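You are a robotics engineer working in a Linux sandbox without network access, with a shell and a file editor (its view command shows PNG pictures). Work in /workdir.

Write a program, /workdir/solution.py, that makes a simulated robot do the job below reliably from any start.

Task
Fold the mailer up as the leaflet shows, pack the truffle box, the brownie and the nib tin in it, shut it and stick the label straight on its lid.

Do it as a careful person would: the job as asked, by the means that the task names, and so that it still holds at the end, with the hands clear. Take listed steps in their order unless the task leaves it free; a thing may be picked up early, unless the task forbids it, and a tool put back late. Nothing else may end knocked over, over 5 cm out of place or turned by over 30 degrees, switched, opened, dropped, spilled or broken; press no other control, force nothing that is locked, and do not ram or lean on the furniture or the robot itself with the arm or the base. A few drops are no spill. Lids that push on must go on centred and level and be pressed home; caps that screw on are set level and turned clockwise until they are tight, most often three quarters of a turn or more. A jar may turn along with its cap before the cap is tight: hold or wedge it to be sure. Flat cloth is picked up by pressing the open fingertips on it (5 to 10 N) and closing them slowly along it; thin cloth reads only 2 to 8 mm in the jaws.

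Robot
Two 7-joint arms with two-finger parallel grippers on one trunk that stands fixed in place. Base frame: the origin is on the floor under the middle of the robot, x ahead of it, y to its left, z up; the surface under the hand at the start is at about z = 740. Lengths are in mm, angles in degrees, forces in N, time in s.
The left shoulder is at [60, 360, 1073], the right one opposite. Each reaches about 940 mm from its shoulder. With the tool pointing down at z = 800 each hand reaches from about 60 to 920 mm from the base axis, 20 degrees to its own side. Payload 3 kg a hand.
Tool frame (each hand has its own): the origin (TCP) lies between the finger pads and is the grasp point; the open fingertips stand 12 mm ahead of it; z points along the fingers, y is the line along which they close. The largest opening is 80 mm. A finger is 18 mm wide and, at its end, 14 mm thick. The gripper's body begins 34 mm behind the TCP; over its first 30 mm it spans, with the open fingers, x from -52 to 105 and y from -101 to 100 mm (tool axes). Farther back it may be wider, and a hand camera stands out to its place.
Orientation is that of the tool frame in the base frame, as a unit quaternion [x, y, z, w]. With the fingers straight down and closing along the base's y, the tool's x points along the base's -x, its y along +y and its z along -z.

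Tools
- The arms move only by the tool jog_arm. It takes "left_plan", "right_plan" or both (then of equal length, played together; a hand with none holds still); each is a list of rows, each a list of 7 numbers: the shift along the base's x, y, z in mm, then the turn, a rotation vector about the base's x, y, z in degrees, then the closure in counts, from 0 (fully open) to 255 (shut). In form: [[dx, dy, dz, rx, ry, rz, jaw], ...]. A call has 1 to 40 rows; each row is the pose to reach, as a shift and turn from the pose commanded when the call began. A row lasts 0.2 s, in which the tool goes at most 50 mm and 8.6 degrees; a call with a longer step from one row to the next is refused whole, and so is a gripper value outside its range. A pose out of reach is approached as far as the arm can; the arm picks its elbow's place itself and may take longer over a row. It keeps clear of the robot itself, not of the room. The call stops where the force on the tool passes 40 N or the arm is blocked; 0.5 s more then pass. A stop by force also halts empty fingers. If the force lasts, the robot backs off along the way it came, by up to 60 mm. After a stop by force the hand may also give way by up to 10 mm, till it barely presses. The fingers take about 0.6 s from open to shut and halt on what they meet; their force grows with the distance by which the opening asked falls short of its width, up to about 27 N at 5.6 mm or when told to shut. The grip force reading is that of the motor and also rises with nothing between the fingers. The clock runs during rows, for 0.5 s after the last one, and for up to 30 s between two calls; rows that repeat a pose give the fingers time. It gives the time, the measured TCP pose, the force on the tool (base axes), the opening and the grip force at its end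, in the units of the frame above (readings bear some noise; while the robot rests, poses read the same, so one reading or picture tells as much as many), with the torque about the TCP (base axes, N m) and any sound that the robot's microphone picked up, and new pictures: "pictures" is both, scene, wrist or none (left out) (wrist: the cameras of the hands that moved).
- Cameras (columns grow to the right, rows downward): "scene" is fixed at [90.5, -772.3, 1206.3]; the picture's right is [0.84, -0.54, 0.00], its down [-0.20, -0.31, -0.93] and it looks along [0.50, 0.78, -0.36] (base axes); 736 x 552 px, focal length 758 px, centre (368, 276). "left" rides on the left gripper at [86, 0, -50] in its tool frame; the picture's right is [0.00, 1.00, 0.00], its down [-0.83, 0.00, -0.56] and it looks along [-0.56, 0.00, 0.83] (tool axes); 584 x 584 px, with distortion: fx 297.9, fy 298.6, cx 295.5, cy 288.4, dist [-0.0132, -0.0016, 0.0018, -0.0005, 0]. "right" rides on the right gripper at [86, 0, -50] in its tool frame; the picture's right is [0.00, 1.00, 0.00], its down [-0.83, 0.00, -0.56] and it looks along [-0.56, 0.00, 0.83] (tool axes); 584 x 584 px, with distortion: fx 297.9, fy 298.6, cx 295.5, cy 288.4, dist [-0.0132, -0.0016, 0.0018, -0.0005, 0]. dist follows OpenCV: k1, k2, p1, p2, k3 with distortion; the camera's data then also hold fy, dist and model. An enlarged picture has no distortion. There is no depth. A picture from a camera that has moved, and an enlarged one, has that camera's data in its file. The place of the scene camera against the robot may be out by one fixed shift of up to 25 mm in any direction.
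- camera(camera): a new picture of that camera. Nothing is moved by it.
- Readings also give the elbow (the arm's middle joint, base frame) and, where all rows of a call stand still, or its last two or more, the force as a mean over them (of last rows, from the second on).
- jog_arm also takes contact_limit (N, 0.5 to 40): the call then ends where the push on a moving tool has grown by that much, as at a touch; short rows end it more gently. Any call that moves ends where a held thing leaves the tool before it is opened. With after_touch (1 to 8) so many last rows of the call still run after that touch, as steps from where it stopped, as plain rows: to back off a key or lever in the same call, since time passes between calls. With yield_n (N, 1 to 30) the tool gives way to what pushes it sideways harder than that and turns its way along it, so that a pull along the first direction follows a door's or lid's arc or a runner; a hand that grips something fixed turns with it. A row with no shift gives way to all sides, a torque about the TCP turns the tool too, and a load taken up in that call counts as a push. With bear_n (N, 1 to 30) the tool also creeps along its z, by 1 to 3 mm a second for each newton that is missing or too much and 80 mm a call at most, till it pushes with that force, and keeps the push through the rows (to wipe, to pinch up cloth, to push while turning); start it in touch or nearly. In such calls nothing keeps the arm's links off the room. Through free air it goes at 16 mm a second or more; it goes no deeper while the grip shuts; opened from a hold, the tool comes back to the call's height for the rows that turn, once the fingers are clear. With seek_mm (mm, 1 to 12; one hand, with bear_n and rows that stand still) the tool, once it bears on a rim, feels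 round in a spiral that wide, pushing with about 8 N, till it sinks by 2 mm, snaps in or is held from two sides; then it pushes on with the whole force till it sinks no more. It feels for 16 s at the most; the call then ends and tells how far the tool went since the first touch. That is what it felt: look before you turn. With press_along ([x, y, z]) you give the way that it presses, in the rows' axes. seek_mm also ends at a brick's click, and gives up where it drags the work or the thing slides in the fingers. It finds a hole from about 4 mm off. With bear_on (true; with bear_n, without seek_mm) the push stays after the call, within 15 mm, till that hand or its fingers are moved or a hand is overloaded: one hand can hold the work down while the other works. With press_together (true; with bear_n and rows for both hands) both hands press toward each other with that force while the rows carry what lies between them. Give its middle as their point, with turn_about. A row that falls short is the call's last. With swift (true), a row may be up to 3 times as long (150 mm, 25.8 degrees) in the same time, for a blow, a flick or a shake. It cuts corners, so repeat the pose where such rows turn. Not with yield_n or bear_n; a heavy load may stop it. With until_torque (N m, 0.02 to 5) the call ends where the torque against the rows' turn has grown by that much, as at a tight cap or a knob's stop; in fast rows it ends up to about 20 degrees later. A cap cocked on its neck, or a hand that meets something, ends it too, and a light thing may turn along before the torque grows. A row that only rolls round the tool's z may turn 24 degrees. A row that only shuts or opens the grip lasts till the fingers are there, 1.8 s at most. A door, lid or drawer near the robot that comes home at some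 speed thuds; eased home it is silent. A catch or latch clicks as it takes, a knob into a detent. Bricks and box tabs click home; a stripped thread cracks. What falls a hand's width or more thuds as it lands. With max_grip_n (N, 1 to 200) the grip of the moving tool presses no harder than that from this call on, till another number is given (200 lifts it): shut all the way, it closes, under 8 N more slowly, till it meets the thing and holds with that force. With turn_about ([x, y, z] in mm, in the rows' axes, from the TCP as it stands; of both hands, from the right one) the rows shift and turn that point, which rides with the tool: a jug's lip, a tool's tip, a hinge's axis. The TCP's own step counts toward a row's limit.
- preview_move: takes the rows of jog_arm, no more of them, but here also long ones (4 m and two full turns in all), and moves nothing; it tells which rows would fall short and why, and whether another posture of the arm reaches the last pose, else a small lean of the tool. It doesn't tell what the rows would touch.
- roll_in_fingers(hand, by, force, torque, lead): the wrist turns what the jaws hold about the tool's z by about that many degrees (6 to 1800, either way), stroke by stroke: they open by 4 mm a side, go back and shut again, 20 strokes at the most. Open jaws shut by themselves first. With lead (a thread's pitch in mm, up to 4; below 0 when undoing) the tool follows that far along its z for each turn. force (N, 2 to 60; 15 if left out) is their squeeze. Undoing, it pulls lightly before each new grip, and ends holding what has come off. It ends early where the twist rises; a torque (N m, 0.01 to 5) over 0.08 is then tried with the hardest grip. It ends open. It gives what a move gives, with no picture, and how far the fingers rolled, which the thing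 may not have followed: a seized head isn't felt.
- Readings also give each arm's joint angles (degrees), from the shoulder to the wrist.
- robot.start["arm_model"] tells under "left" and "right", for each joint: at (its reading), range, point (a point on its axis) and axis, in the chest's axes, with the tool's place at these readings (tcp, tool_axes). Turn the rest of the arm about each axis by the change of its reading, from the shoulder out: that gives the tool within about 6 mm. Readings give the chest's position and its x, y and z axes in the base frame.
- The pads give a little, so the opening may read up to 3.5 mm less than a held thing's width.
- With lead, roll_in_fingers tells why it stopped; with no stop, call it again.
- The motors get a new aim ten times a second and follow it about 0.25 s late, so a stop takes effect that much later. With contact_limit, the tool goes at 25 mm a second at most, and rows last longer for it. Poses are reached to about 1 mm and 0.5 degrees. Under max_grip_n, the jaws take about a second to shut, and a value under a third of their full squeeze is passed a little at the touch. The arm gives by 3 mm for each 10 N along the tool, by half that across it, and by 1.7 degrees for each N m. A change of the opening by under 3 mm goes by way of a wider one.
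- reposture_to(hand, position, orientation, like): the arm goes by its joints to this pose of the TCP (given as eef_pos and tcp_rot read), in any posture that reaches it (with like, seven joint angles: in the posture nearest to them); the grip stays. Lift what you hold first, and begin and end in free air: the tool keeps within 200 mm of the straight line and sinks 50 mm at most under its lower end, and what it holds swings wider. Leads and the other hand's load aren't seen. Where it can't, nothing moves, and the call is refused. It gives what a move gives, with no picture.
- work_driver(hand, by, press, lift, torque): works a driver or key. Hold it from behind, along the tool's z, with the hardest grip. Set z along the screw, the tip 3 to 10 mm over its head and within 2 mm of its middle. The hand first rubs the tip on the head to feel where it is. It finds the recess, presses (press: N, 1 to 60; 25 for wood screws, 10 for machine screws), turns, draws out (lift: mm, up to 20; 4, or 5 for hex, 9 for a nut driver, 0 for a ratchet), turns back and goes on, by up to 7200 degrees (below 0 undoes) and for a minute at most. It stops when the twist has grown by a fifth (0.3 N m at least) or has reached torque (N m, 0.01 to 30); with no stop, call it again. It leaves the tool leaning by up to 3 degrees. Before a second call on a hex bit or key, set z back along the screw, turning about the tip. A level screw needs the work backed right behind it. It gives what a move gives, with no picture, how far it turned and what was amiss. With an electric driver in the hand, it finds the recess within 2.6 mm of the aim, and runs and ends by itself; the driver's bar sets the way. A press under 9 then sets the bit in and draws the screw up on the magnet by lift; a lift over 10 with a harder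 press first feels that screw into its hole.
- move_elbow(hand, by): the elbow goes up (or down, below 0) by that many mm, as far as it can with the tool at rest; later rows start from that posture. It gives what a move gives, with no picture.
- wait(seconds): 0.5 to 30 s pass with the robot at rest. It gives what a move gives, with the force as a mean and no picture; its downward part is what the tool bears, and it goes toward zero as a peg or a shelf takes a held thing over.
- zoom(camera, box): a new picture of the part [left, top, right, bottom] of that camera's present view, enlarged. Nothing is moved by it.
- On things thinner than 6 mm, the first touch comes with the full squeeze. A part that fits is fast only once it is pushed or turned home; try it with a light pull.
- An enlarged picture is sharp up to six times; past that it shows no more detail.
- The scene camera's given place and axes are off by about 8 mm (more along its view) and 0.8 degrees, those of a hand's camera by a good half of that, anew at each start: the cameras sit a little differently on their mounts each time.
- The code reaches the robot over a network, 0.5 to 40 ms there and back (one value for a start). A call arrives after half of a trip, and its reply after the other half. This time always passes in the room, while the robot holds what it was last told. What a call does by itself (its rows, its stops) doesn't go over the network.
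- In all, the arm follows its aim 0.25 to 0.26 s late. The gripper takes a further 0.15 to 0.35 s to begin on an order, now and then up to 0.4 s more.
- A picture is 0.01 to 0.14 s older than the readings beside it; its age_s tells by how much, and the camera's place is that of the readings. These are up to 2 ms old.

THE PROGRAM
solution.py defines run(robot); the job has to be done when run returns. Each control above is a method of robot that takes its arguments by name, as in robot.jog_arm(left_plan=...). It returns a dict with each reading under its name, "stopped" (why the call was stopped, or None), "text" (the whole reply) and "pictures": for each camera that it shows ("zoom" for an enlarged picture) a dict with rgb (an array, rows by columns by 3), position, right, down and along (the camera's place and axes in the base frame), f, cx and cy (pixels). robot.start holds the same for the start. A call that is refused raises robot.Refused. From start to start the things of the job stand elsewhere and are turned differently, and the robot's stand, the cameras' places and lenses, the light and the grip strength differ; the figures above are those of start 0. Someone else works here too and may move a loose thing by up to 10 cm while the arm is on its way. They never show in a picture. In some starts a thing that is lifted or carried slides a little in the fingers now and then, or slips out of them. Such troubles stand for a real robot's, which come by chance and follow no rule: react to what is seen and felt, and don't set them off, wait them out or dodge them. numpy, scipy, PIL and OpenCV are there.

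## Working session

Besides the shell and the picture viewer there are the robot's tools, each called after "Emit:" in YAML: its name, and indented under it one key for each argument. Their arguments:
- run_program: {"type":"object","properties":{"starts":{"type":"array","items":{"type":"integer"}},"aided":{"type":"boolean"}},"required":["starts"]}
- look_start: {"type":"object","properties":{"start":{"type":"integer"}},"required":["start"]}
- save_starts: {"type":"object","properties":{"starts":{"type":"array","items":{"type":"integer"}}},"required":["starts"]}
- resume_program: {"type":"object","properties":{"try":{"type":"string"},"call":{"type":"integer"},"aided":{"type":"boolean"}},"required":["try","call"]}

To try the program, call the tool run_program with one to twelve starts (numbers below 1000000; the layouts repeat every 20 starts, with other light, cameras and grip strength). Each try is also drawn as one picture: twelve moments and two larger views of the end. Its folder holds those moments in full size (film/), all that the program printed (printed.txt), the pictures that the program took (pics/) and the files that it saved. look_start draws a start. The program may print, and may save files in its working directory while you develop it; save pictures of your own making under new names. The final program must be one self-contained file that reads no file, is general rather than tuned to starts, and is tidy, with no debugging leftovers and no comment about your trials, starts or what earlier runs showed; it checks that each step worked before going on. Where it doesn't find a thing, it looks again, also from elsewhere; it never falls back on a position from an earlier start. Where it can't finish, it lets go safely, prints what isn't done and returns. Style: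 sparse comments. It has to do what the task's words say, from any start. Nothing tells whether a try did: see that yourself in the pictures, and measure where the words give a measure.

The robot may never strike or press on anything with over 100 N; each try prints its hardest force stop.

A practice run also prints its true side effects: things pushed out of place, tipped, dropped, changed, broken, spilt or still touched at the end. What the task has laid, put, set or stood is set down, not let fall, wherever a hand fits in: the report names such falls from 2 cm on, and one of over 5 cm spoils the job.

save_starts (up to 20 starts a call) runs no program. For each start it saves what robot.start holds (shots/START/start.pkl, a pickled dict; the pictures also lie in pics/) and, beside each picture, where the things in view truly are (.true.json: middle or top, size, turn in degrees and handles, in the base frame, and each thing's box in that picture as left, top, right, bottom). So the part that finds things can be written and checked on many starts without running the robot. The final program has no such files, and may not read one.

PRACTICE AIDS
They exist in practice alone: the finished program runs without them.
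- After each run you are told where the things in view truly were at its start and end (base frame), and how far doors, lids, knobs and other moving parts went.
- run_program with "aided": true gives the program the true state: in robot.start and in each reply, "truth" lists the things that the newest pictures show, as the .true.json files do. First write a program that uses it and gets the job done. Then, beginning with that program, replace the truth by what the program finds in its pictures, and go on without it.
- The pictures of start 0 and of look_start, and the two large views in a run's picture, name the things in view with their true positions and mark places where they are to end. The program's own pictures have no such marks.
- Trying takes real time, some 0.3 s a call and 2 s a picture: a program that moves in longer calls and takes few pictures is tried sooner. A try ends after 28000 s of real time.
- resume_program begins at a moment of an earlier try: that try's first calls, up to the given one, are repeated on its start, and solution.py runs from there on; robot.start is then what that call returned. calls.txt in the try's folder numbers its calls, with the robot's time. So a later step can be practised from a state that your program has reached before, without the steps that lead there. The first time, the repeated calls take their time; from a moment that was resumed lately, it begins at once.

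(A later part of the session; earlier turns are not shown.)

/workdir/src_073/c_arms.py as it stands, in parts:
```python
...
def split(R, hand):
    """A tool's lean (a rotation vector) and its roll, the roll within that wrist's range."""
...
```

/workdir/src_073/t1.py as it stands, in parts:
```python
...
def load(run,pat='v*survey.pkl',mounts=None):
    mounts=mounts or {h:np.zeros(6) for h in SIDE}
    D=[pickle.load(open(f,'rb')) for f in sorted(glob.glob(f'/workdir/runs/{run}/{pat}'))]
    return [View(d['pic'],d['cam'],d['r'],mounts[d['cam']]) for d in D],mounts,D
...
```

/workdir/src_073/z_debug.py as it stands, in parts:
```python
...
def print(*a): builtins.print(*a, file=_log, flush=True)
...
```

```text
truly, at the end (base frame, mm): mailer middle [462.0, -1.0, 741.0], turned -96.0 degrees; label middle [458.0, -24.0, 802.0], turned -97.0 degrees; mailer left wall top middle [472.0, 93.0, 803.0], turned to 88.6 degrees (shut 90.0, open 0.0); mailer right wall top middle [452.0, -96.0, 803.0], turned to 89.1 degrees (shut 90.0, open 0.0); mailer right outer wall middle [452.0, -99.0, 772.0], turned to 89.5 degrees (shut 90.0, open 0.0); mailer right front ear middle [419.0, -92.0, 772.0], turned to 89.5 degrees (shut 90.0, open 0.0); mailer right inner wall middle [452.0, -92.0, 773.0], turned to 90.3 degrees (shut 90.0, open 0.0); mailer right lid wing middle [454.0, -87.0, 778.0], turned to 93.1 degrees (shut 90.0, open 0.0); mailer left outer wall middle [473.0, 97.0, 772.0], turned to 89.5 degrees (shut 90.0, open 0.0); mailer left front ear middle [440.0, 97.0, 772.0], turned to 89.6 degrees (shut 90.0, open 0.0); mailer left lid wing middle [472.0, 84.0, 778.0], turned to 91.9 degrees (shut 90.0, open 0.0); mailer left inner wall middle [472.0, 90.0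, 773.0], turned to 90.7 degrees (shut 90.0, open 0.0); mailer lid middle [463.0, -1.0, 800.0], turned to 91.3 degrees (shut 90.0, open 0.0); mailer front wall middle [405.0, 5.0, 772.0], turned to 87.4 degrees (shut 90.0, open 0.0); mailer tuck flap middle [409.0, 4.0, 771.0], turned to 88.2 degrees (shut 90.0, open 0.0); mailer back wall middle [518.0, -7.0, 772.0], turned to 91.1 degrees (shut 90.0, open 0.0)
truly, parts that move: mailer left inner wall turns from 90 (shut) to 0 (open) degrees: 0 at the start, 0 to 109.7 on the way, 90.7 at the end; mailer left wall top turns from 90 (shut) to 0 (open) degrees: 0 at the start, -0.4 to 90.3 on the way, 88.6 at the end; mailer right lid wing turns from 90 (shut) to 0 (open) degrees: 0 at the start, -5.5 to 172 on the way, 93.1 at the end; mailer left outer wall turns from 90 (shut) to 0 (open) degrees: -0 at the start, -0 to 90.5 on the way, 89.5 at the end; mailer right back ear turns from 90 (shut) to 0 (open) degrees: 0 at the start, -30 to 172 on the way, 89.5 at the end; mailer left back ear turns from 90 (shut) to 0 (open) degrees: 0 at the start, -30 to 172 on the way, 89.9 at the end; mailer left front ear turns from 90 (shut) to 0 (open) degrees: -0 at the start, -4.6 to 172 on the way, 89.6 at the end; mailer right inner wall turns from 90 (shut) to 0 (open) degrees: 0 at the start, 0 to 110.8 on the way, 90.3 at the end
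Done.
```

```bash
cd /workdir; cmp solution.py dev/cand_073.py && echo same; python3 dev/check.py 074; ls -la /tmp/check.png; cat dev/check.py; wc solution.py
```

```text
same
-rw-r--r-- 1 agent agent 2521898 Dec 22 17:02 /tmp/check.png
import sys,glob,cv2,json,numpy as np
cols=[]
for d in sorted(sum((glob.glob(f'/workdir/runs/{r}_start*') for r in sys.argv[1:]),[])):
    fs=sorted(glob.glob(d+'/pics/*_left.png')); best=None
    for f in fs:
        j=json.load(open(f[:-3]+'json')); im=np.float32(cv2.imread(f)); im/=np.median(im.reshape(-1,3),0)/np.median(im); b,g,r=im.transpose(2,0,1)
        if abs(j['along'][2]+.83)<.03 and abs(j['position'][2]-925)<6 and ((g-r)/(g+r+20)>.1).sum()>300: best=f
    ims=[cv2.resize(cv2.imread(f)[20:420,92:492],(250,250),interpolation=cv2.INTER_AREA) for f in (best or fs[0],fs[-1])]
    e=cv2.imread(sorted(glob.glob(d+'/film/*.png'))[-1]); ims.append(cv2.resize(e,(250,188),interpolation=cv2.INTER_AREA))
    cv2.putText(ims[0],d.split('start')[1],(4,18),0,.6,(0,255,0),2); cols.append(np.vstack(ims))
cv2.imwrite('/tmp/check.png',np.hstack(cols))
 1907 11389 84051 solution.py
```

```bash
cd /workdir; python3 -c "
import cv2
im=cv2.imread('/tmp/check.png'); print(im.shape)
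cv2.imwrite('/tmp/check_a.png',im[:,:1500]); cv2.imwrite('/tmp/check_b.png',im[:,1500:])"
```

```text
(688, 3000, 3)
```

View /tmp/check_a.png

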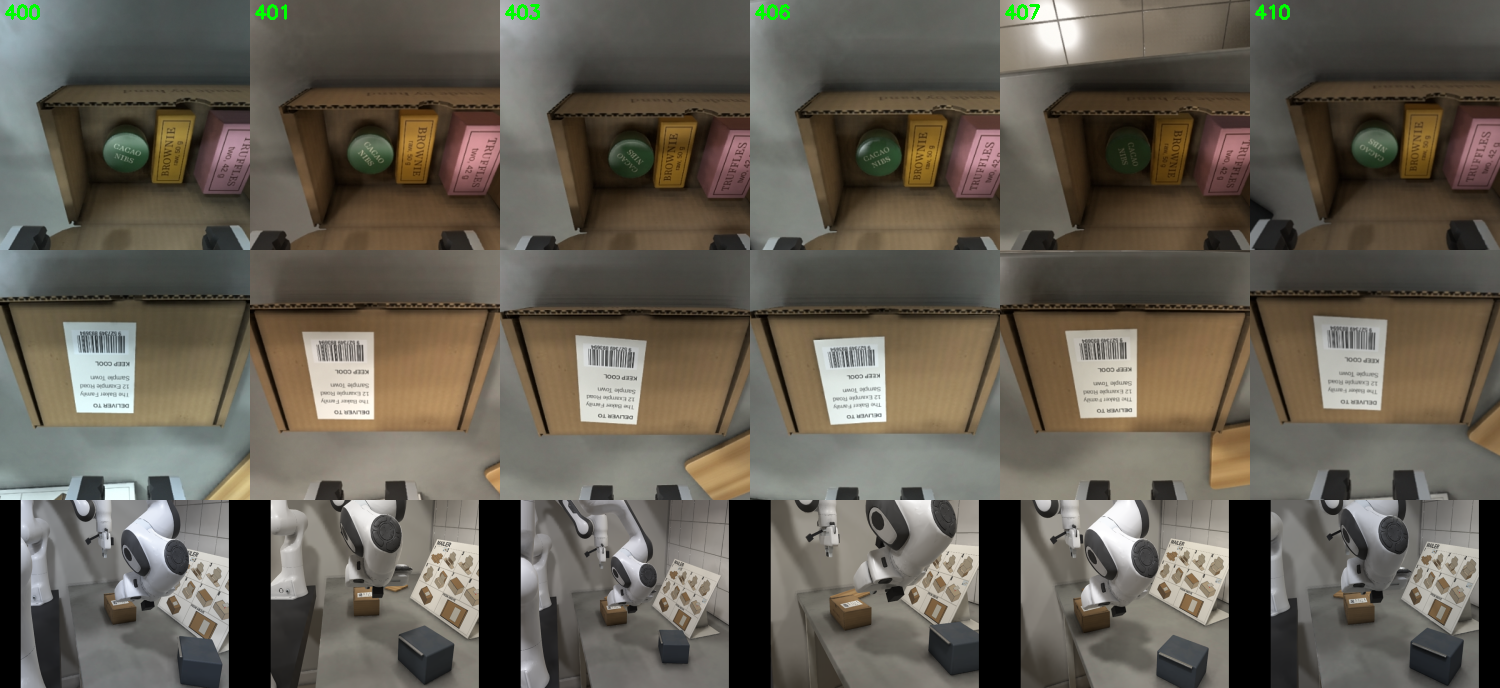

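View /tmp/check_b.png

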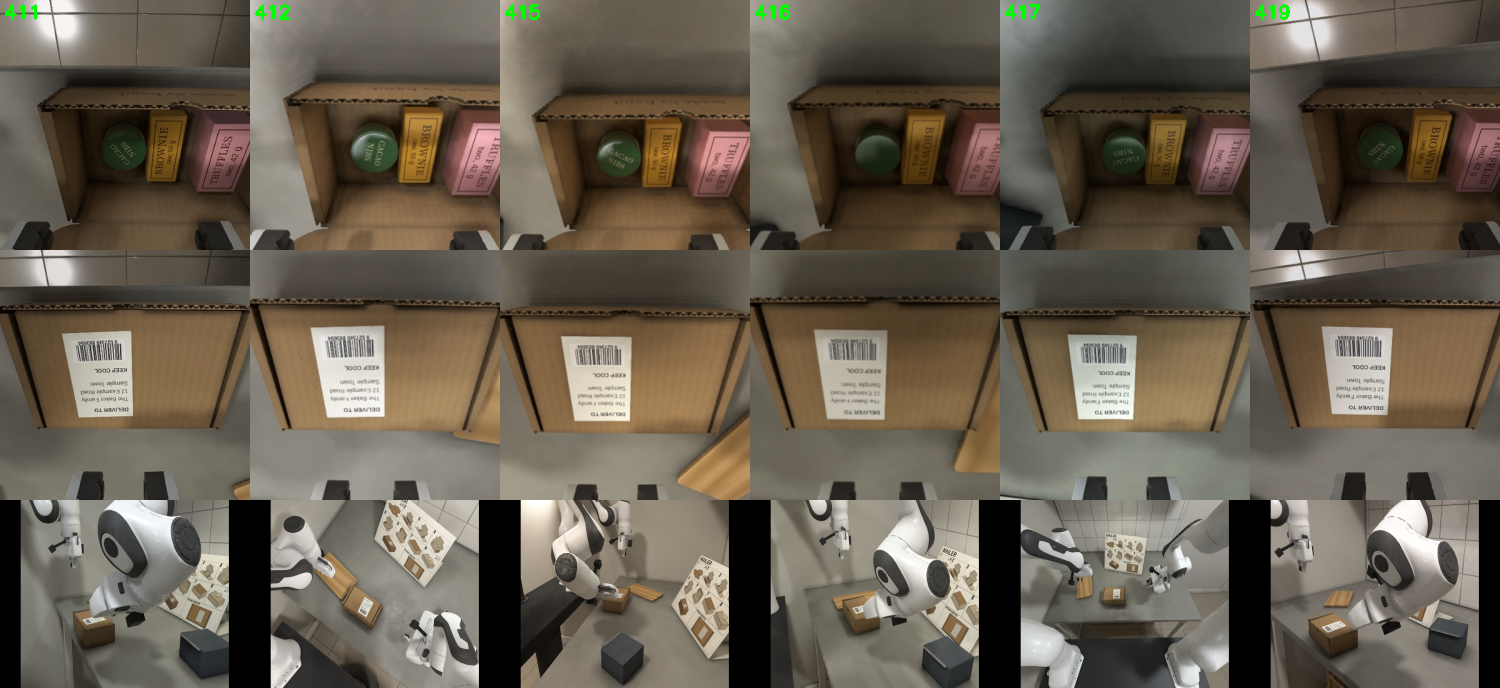

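```bash
cd /workdir; d=$(ls -d runs/074_start416*); ls $d; cat $d/printed.txt; ls $d/pics | wc -l; for f in $d/*.txt $d/*.json; do echo $f; done; grep -n -i "tin" -r $d/*.txt | head -30
```

```text
calls.txt
film
film.png
pics
printed.txt
solution.py
Trouble while trying to pack the nib tin: the nib tin slipped out of the fingers
Trouble while trying to pack the nib tin: the nib tin is not where it was
Trouble while trying to pack the nib tin: the nib tin slipped out of the fingers
Trouble while trying to pack the nib tin: the nib tin slipped out of the fingers
Done.
222
runs/074_start416/calls.txt
runs/074_start416/printed.txt
runs/074_start416/*.json
runs/074_start416/printed.txt:1:Trouble while trying to pack the nib tin: the nib tin slipped out of the fingers
runs/074_start416/printed.txt:2:Trouble while trying to pack the nib tin: the nib tin is not where it was
runs/074_start416/printed.txt:3:Trouble while trying to pack the nib tin: the nib tin slipped out of the fingers
runs/074_start416/printed.txt:4:Trouble while trying to pack the nib tin: the nib tin slipped out of the fingers
```

```bash
cd /workdir; ls; ls src_073 dev | head -120; grep -n "^def \|^class \|    def " solution.py
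```

```text
L
S
__pycache__
dev
mk
pics
runs
shots
solution.py
src
src_050
src_052
src_056
src_057
src_061
src_064
src_066
src_067
src_073
start0
dev:
all.sh
cand_073.py
check.py
drift.py
e1.py
e10.py
e11.py
e12.py
e13.py
e14.py
e2.py
e3.py
e4.py
e5.py
e6.py
e7.py
e8.py
e9.py
ed.py
ed2.py
exp_head.py
final_065.py
final_067.py
kin.py
lab.py
lay.py
lib0.py
lib0_old.py
man.py
mock.py
mock2.py
mock3.py
mont.py
p55.py
places.py
plan.py
plans.sh
pm.py
probe.py
scan.py
steps.py
steps_034.py
steps_036.py
steps_039.py
steps_040.py
steps_041.py
steps_old.py
t_board.py
t_lab.py
t_place.py
t_rock.py
t_shut.py
t_slide.py
t_tuck.py
t_wall.py
t_wall2.py
t_wb.py
t_wb2.py
t_wb3.py
t_wb4.py
tv.py
wall.py
x_grip.py
x_hold.py
x_stuck.py

src_073:
a_base.py
b_vision.py
c_arms.py
d_room.py
e_fold.py
f_pack.py
g_main.py
t1.py
t2.py
t3.py
t4.py
z_debug.py
19:class Failed(Exception):
24:def tolerated(what):
31:def vec(*a):
35:def sin(a):
39:def cos(a):
43:def wrap(a, period=360):
47:def rotmat(v):
51:def rotvec(R):
55:def rx(a):
59:def ry(a):
63:def rz(a):
67:def rectangle(u0, u1, v0, v1):
71:def block(x, y, z, n=4):
75:class Frame:
78:    def __init__(self, x, y, yaw):
81:    def __call__(self, u, v, z):
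84:    def local(self, p):
95:def finger_blocks(width):
105:def white_balance(picture):
113:def unclipped(rgb):
119:class View:
122:    def __init__(self, picture, hand, readings, mount, curves):
137:    def pose(self):
141:    def to_camera(self, points):
145:    def pixels(self, q):
148:    def draw(self, solids, shrink=1):
159:    def hide(self, solids):
162:    def without(self, *things):
167:    def tone(self, colour):
173:def sample(image, px):
179:def brown(r, g, b):
183:def pink(r, g, b):
187:def yellow(r, g, b):
191:def green(r, g, b):
195:def white(r, g, b):
201:def paper(r, g, b):
208:def dark(r, g, b):
213:def pale(r, g, b):
217:class Slab:
220:    def __init__(self, outline, low, high, joint=None, spacing=5):
238:class Thing:
241:    def __init__(self, name, colour, slabs, hinges=None):
248:    def __getitem__(self, key):
251:    def expect(self, key, value, slack):
255:    def frame(self):
258:    def placements(self, state):
267:    def solids(self, state=None):
271:    def rims(self):
292:    def edges(self, view, reach):
323:    def fit(self, views, reaches=(12, 8, 5, 3, 3, 2), mounts=None):
347:    def scorer(self, views, shrink=4):
352:        def score(state):
357:    def scan(self, score, **spans):
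364:    def search(self, views, period=360, cell=3.):
391:def make_mailer():
395:    def panel(name, parent, pivot, outward, outline):
419:def make_block(name, colour, length, width, height, z=0, axis=(0, 1, 0)):
430:def make_leaflet():
438:def steps(reach, step):
443:def ground_lines(views, x, y):
456:def table_edge(views, nearest):
464:def left_wall(views, edge):
477:def split(R, hand):
486:def join(angles):
490:def sideways(hand, lean, camera_out=False):
496:def stretch(hand, p, axis):
504:def at_ease(hand, p, R):
511:def tip_at(p, R):
515:def tip_corners(R, width=0.):
519:def over_table(p, R, width, gap):
523:class Arms:
526:    def __init__(self, robot):
534:    def pose(self, hand):
537:    def force(self, hand):
540:    def width(self, hand):
543:    def sync(self, hand):
546:    def call(self, name, **arguments):
556:    def view(self, hand):
563:    def off_wall(self, p, R):
567:    def rows(self, hand, way, step=40., turn=7.):
578:    def go(self, hand, *way, **options):
581:    def both(self, ways, step=40., turn=7., rest=0, **options):
585:    def play(self, paths, retries=2, **options):
625:    def take(self, hand, name, least):
631:    def check_loads(self):
637:    def slouching(self, hand):
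644:    def wound_up(self, hand):
648:    def unwind(self, hand):
659:    def arrive(self, hand, p, R, borne):
676:    def shift(self, hand, by, width=None, **options):
679:    def skim(self, hand, p, R, width):
689:    def bear(self, hand, force, rows, along=-UP, **options):
692:    def feel(self, hand, along, reach):
702:    def press(self, hand, force, along=-UP):
712:    def hold_down(self, hand, p, R, width=80., pull=0., approach=40 * UP):
718:    def holding(self, hand):
721:    def let_go(self, hand, up=50):
733:def thinned(points):
738:def within(M, thing):
742:class Job(Arms):
743:    def __init__(self, robot):
753:    def views_from(self, place):
757:    def station(self, x, y, pitch):
760:    def find(self, thing, views, *hidden, period=180, share=.4):
769:    def look(self, *hands, views=(), slack=6., rough=False):
800:    def look_again(self, *hands):
808:    def unpacked(self):
811:    def room(self, goods=True):
827:        def gaps(points, poses):
835:    def footprint(self):
840:    def best_place(self, tools, favourite, shun=()):
845:        def turned(u, v, z):
848:        def lack(value, least, scale):
869:def survey(b):
894:def find_leaflet(b, views):
908:def place_feeder(b, views):
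921:class Crease:
924:    def __init__(self, point, outward):
927:    def along(self, angle):
930:    def at(self, angle, radius):
933:    def push(self, angle, radius, R, width=0.):
939:def side_view(hand, M, v=215, z=150):
943:def beside(b, hand, M, u, v=240, z=160, R=None):
948:def park(b):
960:def between(first, last, step):
964:def square_up(b):
979:def drag_path(b, M, goal):
983:    def path(turn, bow, t):
988:    def cost(option):
1000:def drag_tools(b, poses):
1005:    def options(s):
1012:    def cost(pair):
1021:def slide(b, poses):
1024:    def at(hand, F, gap):
1047:def lift_front(b, M):
1052:    def pose(origin, u1, z1, u2, z2, lean=0):
1056:    def level(angle, lean):
1076:def fold_front(b):
1102:def push_front(b, M, R, start):
1110:def lift_edge(b, crease, R, angle, stages):
1132:def lid_rise(box):
1136:def raise_lid(b):
1169:def fold_back(b):
1183:    def under(a):
1188:    def on(a, radius, k=1.):
1213:def wall_grip(b, hand, M, up=0.):
1219:def take_hold(b, hand, goal):
1240:def carry(b, hand, M, goal, escort):
1250:def release(b, hand):
1256:def squeeze_flap(b, hand, spot, R, behind, dwell):
1258:    def at(ahead, out, width=36):
1273:def ear_tool(hand, end):
1279:def fold_ears(b, hand, M):
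1296:def raise_flap(b, hand):
1301:    def at(v, z):
1305:    def rocked(height):
1328:def roll_wall(b, hand, M):
1332:    def at(v, z):
1343:def seat_tabs(b, hand, M):
1345:    def at(width, z=23):
1371:def side_place(b, hand):
1381:def fold_side(b, hand):
1410:def packing_place(b, favourite):
1417:def shutting_place(b):
1423:def move_to(b, hand, goal):
1432:def lane(b, p, near, far):
1439:def grip_pose(thing, height, most=20):
1451:def finger_room(b, thing):
1462:def turn_tin(b, tin):
1464:    def merit(yaw):
1471:def seen(thing, views, share=.4):
1481:def seek(b):
1495:def look_at(b, thing):
1506:def pick_up(b, thing):
1524:def put_down(b, hand, p, R):
1532:def move_tin(b, tin):
1539:    def merit(spot):
1548:def fetch(b, thing):
1557:def set_down(b, thing):
1588:def push_over(b, thing):
1604:def check_packed(b, thing):
1618:def pack(b, thing):
1630:def hold_rim(b, hand, M):
1638:def leave_rim(b, hand, M):
1643:def fold_wing(b, hand, M):
1652:def lid_way(lean):
1656:def tuck_crease(lean):
1660:def fold_tuck(b, M):
1663:    def at(lean, fold, v=70, width=0):
1688:def close_lid(b, M):
1692:    def behind(lean, back, width=56):
1696:    def roof(lean, fold):
1716:def shut(b):
1740:def check_shut(b):
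1753:def peel_label(b):
1776:def label_tool(F, z):
1781:def aim_label(b):
1798:def stick_label(b):
1809:    def finger(z, v=-4):
1825:def smooth_label(b):
1846:def clear_hands(b):
1863:def put_back(b):
1871:def stages(b):
1885:def work(b, todo):
1905:def run(robot):
```

```bash
cd /workdir; sed -n 523,730p solution.py
```

```text
class Arms:
    """Turns ways of (position, orientation, opening, step) into rows; None keeps a value."""

    def __init__(self, robot):
        self.robot, self.readings = robot, robot.start
        self.aim = {h: self.pose(h) for h in SIDE}
        self.opening = {h: 80. for h in SIDE}
        self.trust = {h: 1 for h in SIDE}
        self.mounts = {h: np.zeros(6) for h in SIDE}
        self.curves, self.pressing, self.load, self.clicks, self.wall = {}, {}, {}, 0, 550

    def pose(self, hand):
        return vec(*self.readings[hand + '_eef_pos']), Rotation.from_quat(self.readings[hand + '_tcp_rot']).as_matrix()

    def force(self, hand):
        return vec(*self.readings[hand + '_contact_force'])

    def width(self, hand):
        return self.readings[hand + '_grip_width']

    def sync(self, hand):
        self.aim[hand] = self.pose(hand)[0], self.aim[hand][1]

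    def call(self, name, **arguments):
        try:
            reply = getattr(self.robot, name)(**arguments)
        except self.robot.Refused as refusal:
            raise Failed(f'a call was refused ({refusal})') from refusal
        if 'left_eef_pos' in reply:
            self.readings = reply
        self.clicks += sum(line.count('click') for line in reply['text'].split('\n') if 'heard' in line)
        return reply

    def view(self, hand):
        self.unwind(hand)
        picture = self.call('camera', camera=hand)['pictures'][hand]
        if hand not in self.curves:
            self.curves[hand] = white_balance(picture)
        return View(picture, hand, self.readings, self.mounts[hand], self.curves[hand])

    def off_wall(self, p, R):
        """The place, moved to the right as far as is needed to keep the wrist off the wall."""
        return p - vec(0, max((p - 207 * R[:, 2])[1] + 88 - self.wall, 0), 0)

    def rows(self, hand, way, step=40., turn=7.):
        (p0, R0), w0, out = self.aim[hand], self.opening[hand], []
        for point in way:
            p, R, w, pace = (old if new is None else new for new, old in zip((*point, None, None, None), (p0, R0, w0, step)))
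            p, begin = self.off_wall(p, R), split(R0, hand)
            change = split(R, hand) - begin
            n = max(1, int(np.ceil(max(np.linalg.norm(p - p0) / pace, np.linalg.norm(change) * 1.15 / turn) - 1e-6)))
            out += [(p0 + (p - p0) * k / n, join(begin + change * k / n), w) for k in range(1, n + 1)]
            p0, R0, w0 = p, R, w
        return out

    def go(self, hand, *way, **options):
        return self.both({hand: way}, **options)

    def both(self, ways, step=40., turn=7., rest=0, **options):
        paths = {h: self.rows(h, way, step, turn) for h, way in ways.items()}
        return self.play({h: rows + rows[-1:] * rest for h, rows in paths.items()}, **options)

    def play(self, paths, retries=2, **options):
        """Gives False where a pressing or touching move was stopped; any other stop is a failure."""
        n = max(map(len, paths.values()))
        paths = {h: rows + rows[-1:] * (n - len(rows)) for h, rows in paths.items()}
        feeling = 'bear_n' in options or 'contact_limit' in options
        for first in range(0, n, 40):
            plans = {}
            for h, rows in paths.items():
                p0, R0 = self.aim[h]
                self.pressing.pop(h, None)
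                plans[h + '_plan'] = [[*map(float, p - p0), *map(float, rotvec(R @ R0.T)), round(255 * (1 - w / 80))]
                                      for p, R, w in rows[first:first + 40]]
            stop = self.call('jog_arm', **plans, **options)['stopped']
            for h, rows in paths.items():
                p, R, self.opening[h] = rows[min(first + 39, n - 1)]
                if stop:
                    self.aim[h], self.trust[h] = self.pose(h), 1
                else:
                    self.arrive(h, p, R, 'bear_n' in options)
            self.check_loads()
            if not stop:
                continue
            holder = any(f'({h} hand)' in stop for h in self.pressing)
            for h in self.pressing:
                self.arrive(h, None, self.aim[h][1], True)
            if retries and (holder and not feeling or not re.search('force|blocked|contact|touch', stop)):
                for h, push in list(self.pressing.items()):
                    self.press(h, *push)
                row = re.search(r'row (\d+)', stop)
                k = min(first + (int(row[1]) - 1 if row else 0), n - 1)
                remainder = {h: self.rows(h, [rows[k]]) + rows[k + 1:] for h, rows in paths.items()}
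                return self.play(remainder, retries - 1, **options)
            if feeling and 'blocked' not in stop:
                return False
            raise Failed(stop)
        for h in paths:
            if not feeling and self.slouching(h):
                self.call('move_elbow', hand=h, by=120)
        return True

    def take(self, hand, name, least):
        """From now on the hand should hold this, and so be open by the least width or more."""
        if self.width(hand) < least:
            raise Failed(f'the {name} was missed')
        self.load[hand] = name, least, self.aim[hand]

    def check_loads(self):
        for hand, (name, least, _) in list(self.load.items()):
            if self.width(hand) < least:
                del self.load[hand]
                raise Failed(f'the {name} slipped out of the fingers')

    def slouching(self, hand):
        """Whether the elbow could be higher and hangs out towards the room or has swung well away from upright."""
        _, pitch, swing = self.readings[hand + '_joint angles'][:3]
        out = SIDE[hand] * self.readings[hand + '_elbow'][1] > (self.wall - 135 if hand == 'left' else 540)
        gain = 325 * (cos(pitch * cos(swing)) - cos(pitch))
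        return gain > 3.5 and (out or abs(swing) > 20 and self.pose(hand)[0][2] > TABLE + 80)

    def wound_up(self, hand):
        """Whether the upper arm has turned round into its mirror posture, close to the joints' limits."""
        return abs(self.readings[hand + '_joint angles'][2]) > 90

    def unwind(self, hand):
        """An upright upper arm lets its first and third joints drift apart; in free air they are turned back."""
        turn, pitch, swing, *rest = self.readings[hand + '_joint angles']
        p, sway = self.pose(hand)[0], 9 * abs(pitch) * (1 - cos(swing / 2))
        if abs(swing) < 35 or hand in self.load or sway > np.interp(p[2] - TABLE, [60, 90, 270, 285], [0, 16, 22, 130]):
            return
        with tolerated(f'unwind the {hand} arm'):
            self.call('reposture_to', hand=hand, position=list(p), orientation=list(self.readings[hand + '_tcp_rot']),
                      like=[wrap(turn + swing), pitch * cos(swing), 0, *rest])
            self.aim[hand], self.trust[hand] = self.pose(hand), 1

    def arrive(self, hand, p, R, borne):
        """Keeps track of the pose that the robot holds as its aim, from which the next rows count."""
        (q, Q), force = self.pose(hand), self.force(hand)
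        if borne:
            self.aim[hand], self.trust[hand] = (q - .42 * force[2] * (force[2] > 2) * UP, R), 0
            return
        self.aim[hand], gap = (p, R), np.linalg.norm(q - p)
        pinching = self.opening[hand] < 2 and 1 < self.width(hand) < 12
        if gap > 9 or np.linalg.norm(rotvec(Q @ R.T)) > 5:
            if np.linalg.norm(force) < 4:
                self.aim[hand], self.trust[hand] = (q, Q), 1
            if gap > 25:
                raise Failed(f'the {hand} hand fell short')
        elif np.linalg.norm(force) < 2.5 and self.trust[hand] < 4 and q[2] > TABLE + 50 and not pinching:
            self.trust[hand] += 1
            self.aim[hand] = p + (q - p) / self.trust[hand], R

    def shift(self, hand, by, width=None, **options):
        return self.go(hand, (self.aim[hand][0] + by, None, width), **options)

    def skim(self, hand, p, R, width):
        """Comes down to a pose whose fingertips are just off the table."""
        self.go(hand, (p + 30 * UP, R, width), (p + 2.5 * UP, None, None, 15))
        for _ in range(3):
            error = p[2] - self.pose(hand)[0][2]
            if self.force(hand)[2] > 2.5:
                return self.shift(hand, (.3 + .3 * self.force(hand)[2]) * UP)
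            if abs(error) > .3:
                self.shift(hand, error * UP, rest=1)

    def bear(self, hand, force, rows, along=-UP, **options):
        return self.go(hand, (None,), rest=rows - 1, bear_n=force, press_along=list(map(float, along)), **options)

    def feel(self, hand, along, reach):
        """Creeps on until something is met; gives whether that happened within reach."""
        start = self.pose(hand)[0]
        for rows in (6, 3, 3, 3, 3, 3):
            if not self.bear(hand, 5, rows, along) or (self.pose(hand)[0] - start) @ along > reach:
                return False
            if self.force(hand) @ along < -3.3:
                return True
        return False

    def press(self, hand, force, along=-UP):
        lowest = self.pose(hand)[0][2] - 13
        for _ in range(3):
            self.bear(hand, 4.5, 5)
            if self.pose(hand)[0][2] < lowest:
                raise Failed(f'the {hand} hand finds nothing to press on')
            if (force < 14 or self.bear(hand, 11, 2, along)) and self.bear(hand, force, 4, along):
                break
        self.pressing[hand] = force, along

    def hold_down(self, hand, p, R, width=80., pull=0., approach=40 * UP):
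        """Pins the card to the table, pulling a little against the push that is to come."""
        q = over_table(p, R, width, 3)
        self.go(hand, (q + approach, R, width), (q + 4 * UP, None, None, 20))
        self.press(hand, 19.5 + 2 * np.linalg.norm(pull), pull - UP)

    def holding(self, hand):
        return hand in self.pressing and self.force(hand)[2] > 12

    def let_go(self, hand, up=50):
        self.go(hand, (self.pose(hand)[0] + up * UP,), step=25, rest=1)


# ---------------------------------------------------------------- the table and what is on it

STATIONS = [(600, 260, 22), (420, 320, 34), (590, 170, 42), (520, 410, 42)]
HAND_POINTS = np.vstack([*(block((-x, x), (y - 25, y + 25), z, 3) for y in (-75, -25, 25, 75)
                           for x, z in ((20, (-60, -36)), (31, (-100, -64)))),
                         *HAND_BODY[1:], block((-45, 45), (-45, 45), (-230, -125)), *finger_blocks(40)])
```

```bash
cd /workdir; sed -n 1405,1630p solution.py; sed -n 1846,1907p solution.py
```

```text
PUSHES = {'truffle box': (54, 35, 0), 'brownie': (1, 28, -8)}
CORNERS = [(56, 138), (-56, 98)]
LABEL_TOOL = rz(-12) @ rx(54) @ DOWN


def packing_place(b, favourite):
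    tools = [('left', p, DOWN) for p in ((-45, 265, 90), (-35, 160, 100), (-8, 50, 135), (-5, -45, 40))]
    tools += [(h, (-56.5, v * s, z), sideways(h, 18, True)) for h, s in SIDE.items() for v, z in ((66, 47), (84, 130))]
    tools += [('right', (0, -275, 170), sideways('right', 55))]
    return b.best_place(tools, favourite, [(u, v, t.state[:2], 150) for t in b.unpacked() for u, v in CORNERS])


def shutting_place(b):
    tools = [(h, (u, v * s, z), sideways(h, lean)) for h, s in SIDE.items() for u, v, z, lean in
             ((-5, 107, 73, 84), (-5, 187, 100, 84), (116, 162, 92, 78), (116, 128, 92, 78), (58, 90, 92, 78))]
    return b.best_place(tools + [('right', (-30, -20, 80), sideways('right', 0, True))], (480, 10, 0))


def move_to(b, hand, goal):
    """Slides the folded mailer to the goal, unless it is about there."""
    M = b.box.frame
    if np.linalg.norm(goal.origin - M.origin) > 22 or abs(wrap(goal.yaw - M.yaw)) > 7:
        put_back(b)
        take_hold(b, hand, goal)
        release(b, hand)


def lane(b, p, near, far):
    """The left hand's way from the mailer's front round its lid towards a point, between two heights."""
    M = b.box.frame
    u, v, _ = M.local(p)
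    return [beside(b, 'left', M, -45, 265, near, M.R @ DOWN), beside(b, 'left', M, u, max(v, 265), far, M.R @ DOWN)]


def grip_pose(thing, height, most=20):
    """The hand over a thing; close to the shoulder the wrist leans away, so that the arm need not fold up."""
    F = Frame(*thing.state[:2], wrap(thing['yaw'] + 20, 180) - 20)
    p = F(-5, 0, height)
    axis = np.cross(UP, p - SHOULDER['left'])
    for lean in range(0, most + 1, 2):
        R = rotmat(lean * axis / np.linalg.norm(axis)) @ F.R @ DOWN
        if stretch('left', p, R[:, 2]) > FOLDED - 15:
            break
    return p, R


def finger_room(b, thing):
    """How far the fingers that come down round a thing stay from the other goods."""
    width, grip, _ = GRIPS[thing.name]
    p, R = grip_pose(thing, thing['z'] + grip, 14)
    fingers = np.vstack(finger_blocks(width + 22)) @ R.T + p
    gaps = [-cv2.pointPolygonTest(other.slabs[0].outline, (u, v), True)
            for other in b.unpacked() if other is not thing
            for u, v, z in other.frame.local(fingers) if z < other['z'] + other.slabs[0].high + 1.5]
    return min(gaps, default=100)


def turn_tin(b, tin):
    """The tin is round, so its yaw is the one at which it is best gripped."""
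    def merit(yaw):
        tin.expect('yaw', yaw, 0)
        return min(finger_room(b, tin), 15) - abs(yaw) / 30

    tin.expect('yaw', max(range(-90, 61, 15), key=merit), 0)


def seen(thing, views, share=.4):
    """Whether the thing is about where it was; its place is brought up to date."""
    before = thing.state.copy()
    thing.slack[:] = 10, 10, 10 * (thing.name != 'nib tin'), 0, 0
    if thing.fit(views, (20, 14, 8, 5, 3, 3))[0] > share and np.linalg.norm(thing.state[:2] - before[:2]) < 20:
        return True
    thing.state = before
    return False


def seek(b):
    """Finds the mailer, the board and the goods anew, since one of them is not where it was."""
    views = [b.view('left')] + park(b)
    b.look(views=views[1:], rough=True)
    views += b.station(590, 300, 34)
    b.find(b.board, views, b.box, share=.15)
    for good in b.unpacked():
        good.state[3:], good.slack[3:] = (6, 0), 0
        b.find(good, views, share=.15)
        on_board = np.all(np.abs(b.board.frame.local(good.frame.origin))[:2] < (130, 70))
        good.expect('z', 3 if within(b.box.frame, good) else 12 * on_board, 0)
    park(b)


def look_at(b, thing):
    """Brings the left hand over a thing, and the places of the goods up to date."""
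    if thing.name == 'nib tin':
        turn_tin(b, thing)
    for height in (140, thing['z'] + GRIPS[thing.name][1] + 50):
        b.go('left', (*grip_pose(thing, height), 80), rest=1)
        if not seen(thing, [b.view('left')]):
            seek(b)
            raise Failed(f'the {thing.name} is not where it was')


def pick_up(b, thing):
    hand = 'left'
    width, grip, force = GRIPS[thing.name]
    p, R = grip_pose(thing, thing['z'] + grip, 14)
    p[2] = max(p[2], over_table(p, R, width + 22, thing['z'] + 2)[2])
    b.go(hand, (p + 40 * UP, R, width + 22), rest=2)
    if not b.go(hand, (p,), step=5, rest=1, contact_limit=5):
        if b.pose(hand)[0][2] > p[2] + 5:
            b.shift(hand, 60 * UP)
            seek(b)
            raise Failed(f'the fingers do not get round the {thing.name}')
        b.shift(hand, 1.5 * UP)
    b.go(hand, (None, None, width + 4), rest=1, max_grip_n=force)
    b.go(hand, (None, None, 0), rest=7)
    b.take(hand, thing.name, width - 14)
    b.go(hand, (p + 15 * UP, None, None, 8), (vec(*p[:2], TABLE + grip + 60),), step=20)


def put_down(b, hand, p, R):
    b.go(hand, (vec(*p[:2], b.aim[hand][0][2]), R), (p + 25 * UP,), step=25)
    b.go(hand, (p,), step=5, rest=1, contact_limit=4)
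    del b.load[hand]
    b.go(hand, (None, None, min(b.width(hand) + 16, 80)), rest=5)
    b.shift(hand, 100 * UP, max_grip_n=200)


def move_tin(b, tin):
    """Sets the tin on a free part of the board."""
    look_at(b, tin)
    pick_up(b, tin)
    p, R = b.load['left'][2]
    offset, others = p - tin.frame(0, 0, tin['z']), [t.frame.origin for t in b.unpacked() if t is not tin]

    def merit(spot):
        apart = min(np.linalg.norm(spot - other) for other in others)
        return min(apart, 110) + min(stretch('left', spot + offset, R[:, 2]), FOLDED) - np.linalg.norm(spot - p) / 20

    spot = max((b.board.frame(u, v, 12) for u in steps(90, 15) for v in steps(30, 15)), key=merit)
    put_down(b, 'left', spot + offset, R)
    tin.state[[0, 1, 3]] = *spot[:2], 12


def fetch(b, thing):
    b.both({'left': lane(b, thing.frame.origin, 130, 135), 'right': [(*side_view('right', b.box.frame, 275, 170), 80)]})
    look_at(b, thing)
    if thing is not b.goods[-1] and finger_room(b, thing) < 2:
        move_tin(b, b.goods[-1])
        look_at(b, thing)
    pick_up(b, thing)


def set_down(b, thing):
    hand, M = 'left', b.box.frame
    (width, grip, _), (v, berth, z, lean) = GRIPS[thing.name], BERTHS[thing.name]
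    b.both({hand: [*lane(b, b.aim[hand][0], grip + 75, grip + 60)[::-1], (M(-25, v, grip + 76),)],
            'right': [side_view('right', M, 275, 170)]}, step=30, rest=1)
    M = b.look_again('right')
    p, held, twin = b.pose(hand)[0], vec(-5, 0, grip), copy.deepcopy(thing)
    twin.state[:] = *(p - M.R @ held)[:2], M.yaw, p[2] - held[2] - TABLE, 0
    twin.slack[:] = 5, 5, 2 * (thing.name != 'nib tin'), 4, 6
    if twin.fit([b.view(hand), b.view('right')], (20, 12, 8, 5, 3))[0] > .35:
        held = (p - twin.frame(0, 0, twin['z'])) @ M.R
    u, z, R = np.clip(4 + held[0], -14, -1), max(z, held[2] + 4), M.R @ rx(lean) @ DOWN
    b.go(hand, (M(u, v, grip + 78), R), rest=1)
    for _ in range(3):
        b.go(hand, (M(u, v, z),), step=5, rest=1, contact_limit=4)
        height = M.local(b.pose(hand)[0])[2]
        if height < max(z + 3.5, held[2] + 19):
            break
        v, left_at = v + 4 * np.sign(lean), v
        b.go(hand, (M(u, left_at, height + 8), R), (M(u, v, height + 8),), step=4, rest=1)
    else:
        raise Failed(f'the {thing.name} does not go in')
    if not lean:
        b.go(hand, (M(u, berth, z if height < z + 2 else height + 1),), step=4, rest=1)
        v = berth
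    del b.load[hand]
    thing.state[:] = *M(u - held[0], v + grip * sin(lean), 0)[:2], M.yaw, 3, 0
    b.go(hand, (None, None, width + (7 if lean else 2)), rest=5)
    b.go(hand, (M(u, v - 35 * sin(lean) - 3 * (not lean), 95),), step=25)


def push_over(b, thing):
    """Pushes a packed thing to the left if it leaves no room for the next; gives whether that was needed."""
    hand, M, half = 'left', b.box.frame, GRIPS[thing.name][0] / 2
    (at, v, _), (berth, z, lean) = M.local(thing.frame.origin), PUSHES[thing.name]
    if v > berth - 7:
        return False
    u, v = np.clip(at, -20, -1), max(v - half - 22 - 10 * abs(sin(thing['yaw'] - M.yaw)), -64)
    b.go(hand, (M(u, v, 85), M.R @ rx(lean) @ DOWN, 0), (M(u, v, 58),), step=20, rest=1)
    if b.go(hand, (M(u, v, z),), step=5, contact_limit=4):
        b.go(hand, (M(u, berth - half - 14, z),), step=4, rest=1)
        thing.state[:2] = M(at, berth, 0)[:2]
    p = b.pose(hand)[0] + M.R @ vec(0, -4, 3)
    b.go(hand, (p, None, None, 4), (p + 60 * UP,))
    return True


def check_packed(b, thing):
    for _ in range(3):
        M = b.box.frame
        b.go('left', (M(-8, np.clip(M.local(thing.frame.origin)[1], -50, 50), 135), M.R @ DOWN, 80), rest=1, max_grip_n=200)
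        if not (seen(thing, [b.view('left')], .3) and within(b.look('right'), thing)):
            b.go('left', beside(b, 'left', M, -45, 265, 135))
            seek(b)
            raise Failed(f'the {thing.name} is not seen in the mailer')
        if thing.name not in PUSHES or not push_over(b, thing):
            break
    b.done.add(thing.name)
    b.go('left', beside(b, 'left', M, -45, 265, 135))


def pack(b, thing):
    if not within(b.box.frame, thing):
        move_to(b, 'right', packing_place(b, (*b.box.state[:2], wrap(b.box['yaw']))))
        if 'left' not in b.load:
            fetch(b, thing)
        set_down(b, thing)
    else:
        M = b.box.frame
        b.both({'left': lane(b, M.origin, 135, 135)[:1], 'right': [side_view('right', M, 275, 170)]})
    check_packed(b, thing)


def hold_rim(b, hand, M):
def clear_hands(b):
    """Lets go of the mailer, backs out along the fingers and looks at it from above."""
    for hand in SIDE:
        p, R = b.aim[hand] = b.pose(hand)
        if b.load.get(hand, [None])[0] == 'front wall':
            del b.load[hand]
        with tolerated(f'back the {hand} hand out'):
            if hand not in b.load:
                b.go(hand, (None, None, min(b.width(hand) + 14, 80)), rest=4)
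                b.go(hand, (None,), max_grip_n=200)
            if p[2] < TABLE + 240:
                b.go(hand, (p + 8 * UP - 10 * R[:, 2], None, None, 6), at_ease(hand, p + 30 * UP - 80 * R[:, 2], R), step=20)
    if b.edge:
        with tolerated('look at the mailer'):
            b.look(views=park(b), rough=True)


def put_back(b):
    """Sets what is still in a hand down where it came from."""
    for hand, (name, _, pose) in list(b.load.items()):
        with tolerated(f'put the {name} back'):
            put_down(b, hand, *pose)
            clear_hands(b)


def stages(b):
    return [('find the things', lambda: survey(b)),
            ('square up the mailer', lambda: square_up(b)),
            ('fold the front wall', lambda: fold_front(b)),
            ('fold the back wall', lambda: fold_back(b)),
            ('fold the left side', lambda: fold_side(b, 'left')),
            ('fold the right side', lambda: fold_side(b, 'right')),
            *((f'pack the {thing.name}', lambda thing=thing: pack(b, thing)) for thing in b.goods),
            ('make room for shutting', lambda: move_to(b, 'left', shutting_place(b))),
            ('shut the mailer', lambda: shut(b)),
            ('stick the label on', lambda: 'label' in b.done or stick_label(b)),
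            ('press the label down', lambda: smooth_label(b))]


def work(b, todo):
    while todo:
        what, stage = todo[0]
        if any(map(b.wound_up, SIDE)):
            clear_hands(b)
        for _ in range(6):
            try:
                stage()
                break
            except Failed as trouble:
                print(f'Trouble while trying to {what}: {trouble}')
                clear_hands(b)
        else:
            put_back(b)
            print('Not done: ' + ', '.join(what for what, _ in todo) + '.')
            return
        todo.pop(0)
    print('Done.')


def run(robot):
    b = Job(robot)
    work(b, stages(b))
```

```bash
cd /workdir; d=runs/074_start416; wc -l $d/calls.txt; cut -c1-260 $d/calls.txt | sed -n 1,3p; python3 - <<'E'
import glob,json,cv2,numpy as np
fs=sorted(glob.glob('/workdir/runs/074_start416/pics/*_left.png'))
sel=[]
for f in fs:
    im=np.float32(cv2.imread(f)); im/=np.median(im.reshape(-1,3),0)/np.median(im); b,g,r=im.transpose(2,0,1)
    n=((g-r)/(g+r+20)>.1).sum()
    j=json.load(open(f[:-3]+'json'))
    print(f.split('/')[-1],n,np.round(j['position']),end=' | ')
E
```

```text
491 runs/074_start416/calls.txt
1 2.6 s jog_arm
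2 2.6 s camera
3 2.7 s camera
000_left.png 2133 [ 447.  290. 1108.] | 002_left.png 1099 [ 457.  169. 1170.] | 006_left.png 1026 [ 550.  340. 1157.] | 009_left.png 3338 [ 447.  240. 1035.] | 013_left.png 2585 [ 492.  161. 1040.] | 017_left.png 0 [489. 120. 983.] | 024_left.png 13 [406.  86. 983.] | 029_left.png 0 [432. -45. 948.] | 050_left.png 0 [432. -43. 948.] | 075_left.png 474 [442. -48. 947.] | 083_left.png 0 [324. -44. 892.] | 129_left.png 2319 [355. 219. 921.] | 149_left.png 8797 [371. 239. 942.] | 153_left.png 82 [441. 146. 990.] | 157_left.png 107 [442. 147. 990.] | 161_left.png 0 [486.  61. 990.] | 178_left.png 0 [451.  84. 917.] | 188_left.png 0 [450.  60. 977.] | 204_left.png 0 [428.  30. 890.] | 255_left.png 1579 [628. 357. 930.] | 257_left.png 16 [629. 357. 887.] | 267_left.png 0 [367.  47. 901.] | 276_left.png 0 [383.  46. 926.] | 282_left.png 3566 [538. 362. 930.] | 284_left.png 6831 [538. 359. 871.] | 294_left.png 0 [361. -14. 886.] | 304_left.png 1 [378.  -3. 926.] | 310_left.png 3549 [366. 276. 931.] | 312_left.png 7019 [367. 270. 873.] | 329_left.png 938 [ 537.  191. 1131.] | 333_left.png 6527 [367. 271. 931.] | 334_left.png 6571 [366. 271. 931.] | 338_left.png 1329 [ 536.  191. 1130.] | 342_left.png 942 [ 547.  299. 1161.] | 345_left.png 1341 [ 537.  190. 1130.] | 353_left.png 1332 [ 537.  191. 1131.] | 356_left.png 3158 [490. 196. 990.] | 360_left.png 3213 [490. 198. 990.] | 364_left.png 964 [492. 134. 991.] | 370_left.png 3736 [314. 180. 931.] | 372_left.png 8526 [315. 179. 864.] | 388_left.png 14 [ 538.  128. 1131.] | 392_left.png 4302 [313. 177. 932.] | 394_left.png 8595 [308. 184. 864.] | 409_left.png 267 [ 537.  127. 1130.] | 413_left.png 4089 [307. 185. 931.] | 415_left.png 8459 [303. 186. 864.] | 423_left.png 17666 [ 360. -109.  889.] | 431_left.png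 3769 [ 377. -112.  927.] | 435_left.png 1057 [432. 107. 892.] | 448_left.png 1214 [486. 279. 989.] | 455_left.png 1196 [486. 278. 990.] | 502_left.png 0 [488. 280. 990.] | 513_left.png 74 [559. 361. 966.] | 515_left.png 100 [559. 361. 966.] | 516_left.png 101 [559. 361. 966.] | 526_left.png 0 [418.  72. 961.] | 528_left.png 0 [418.  72. 961.] | 
```

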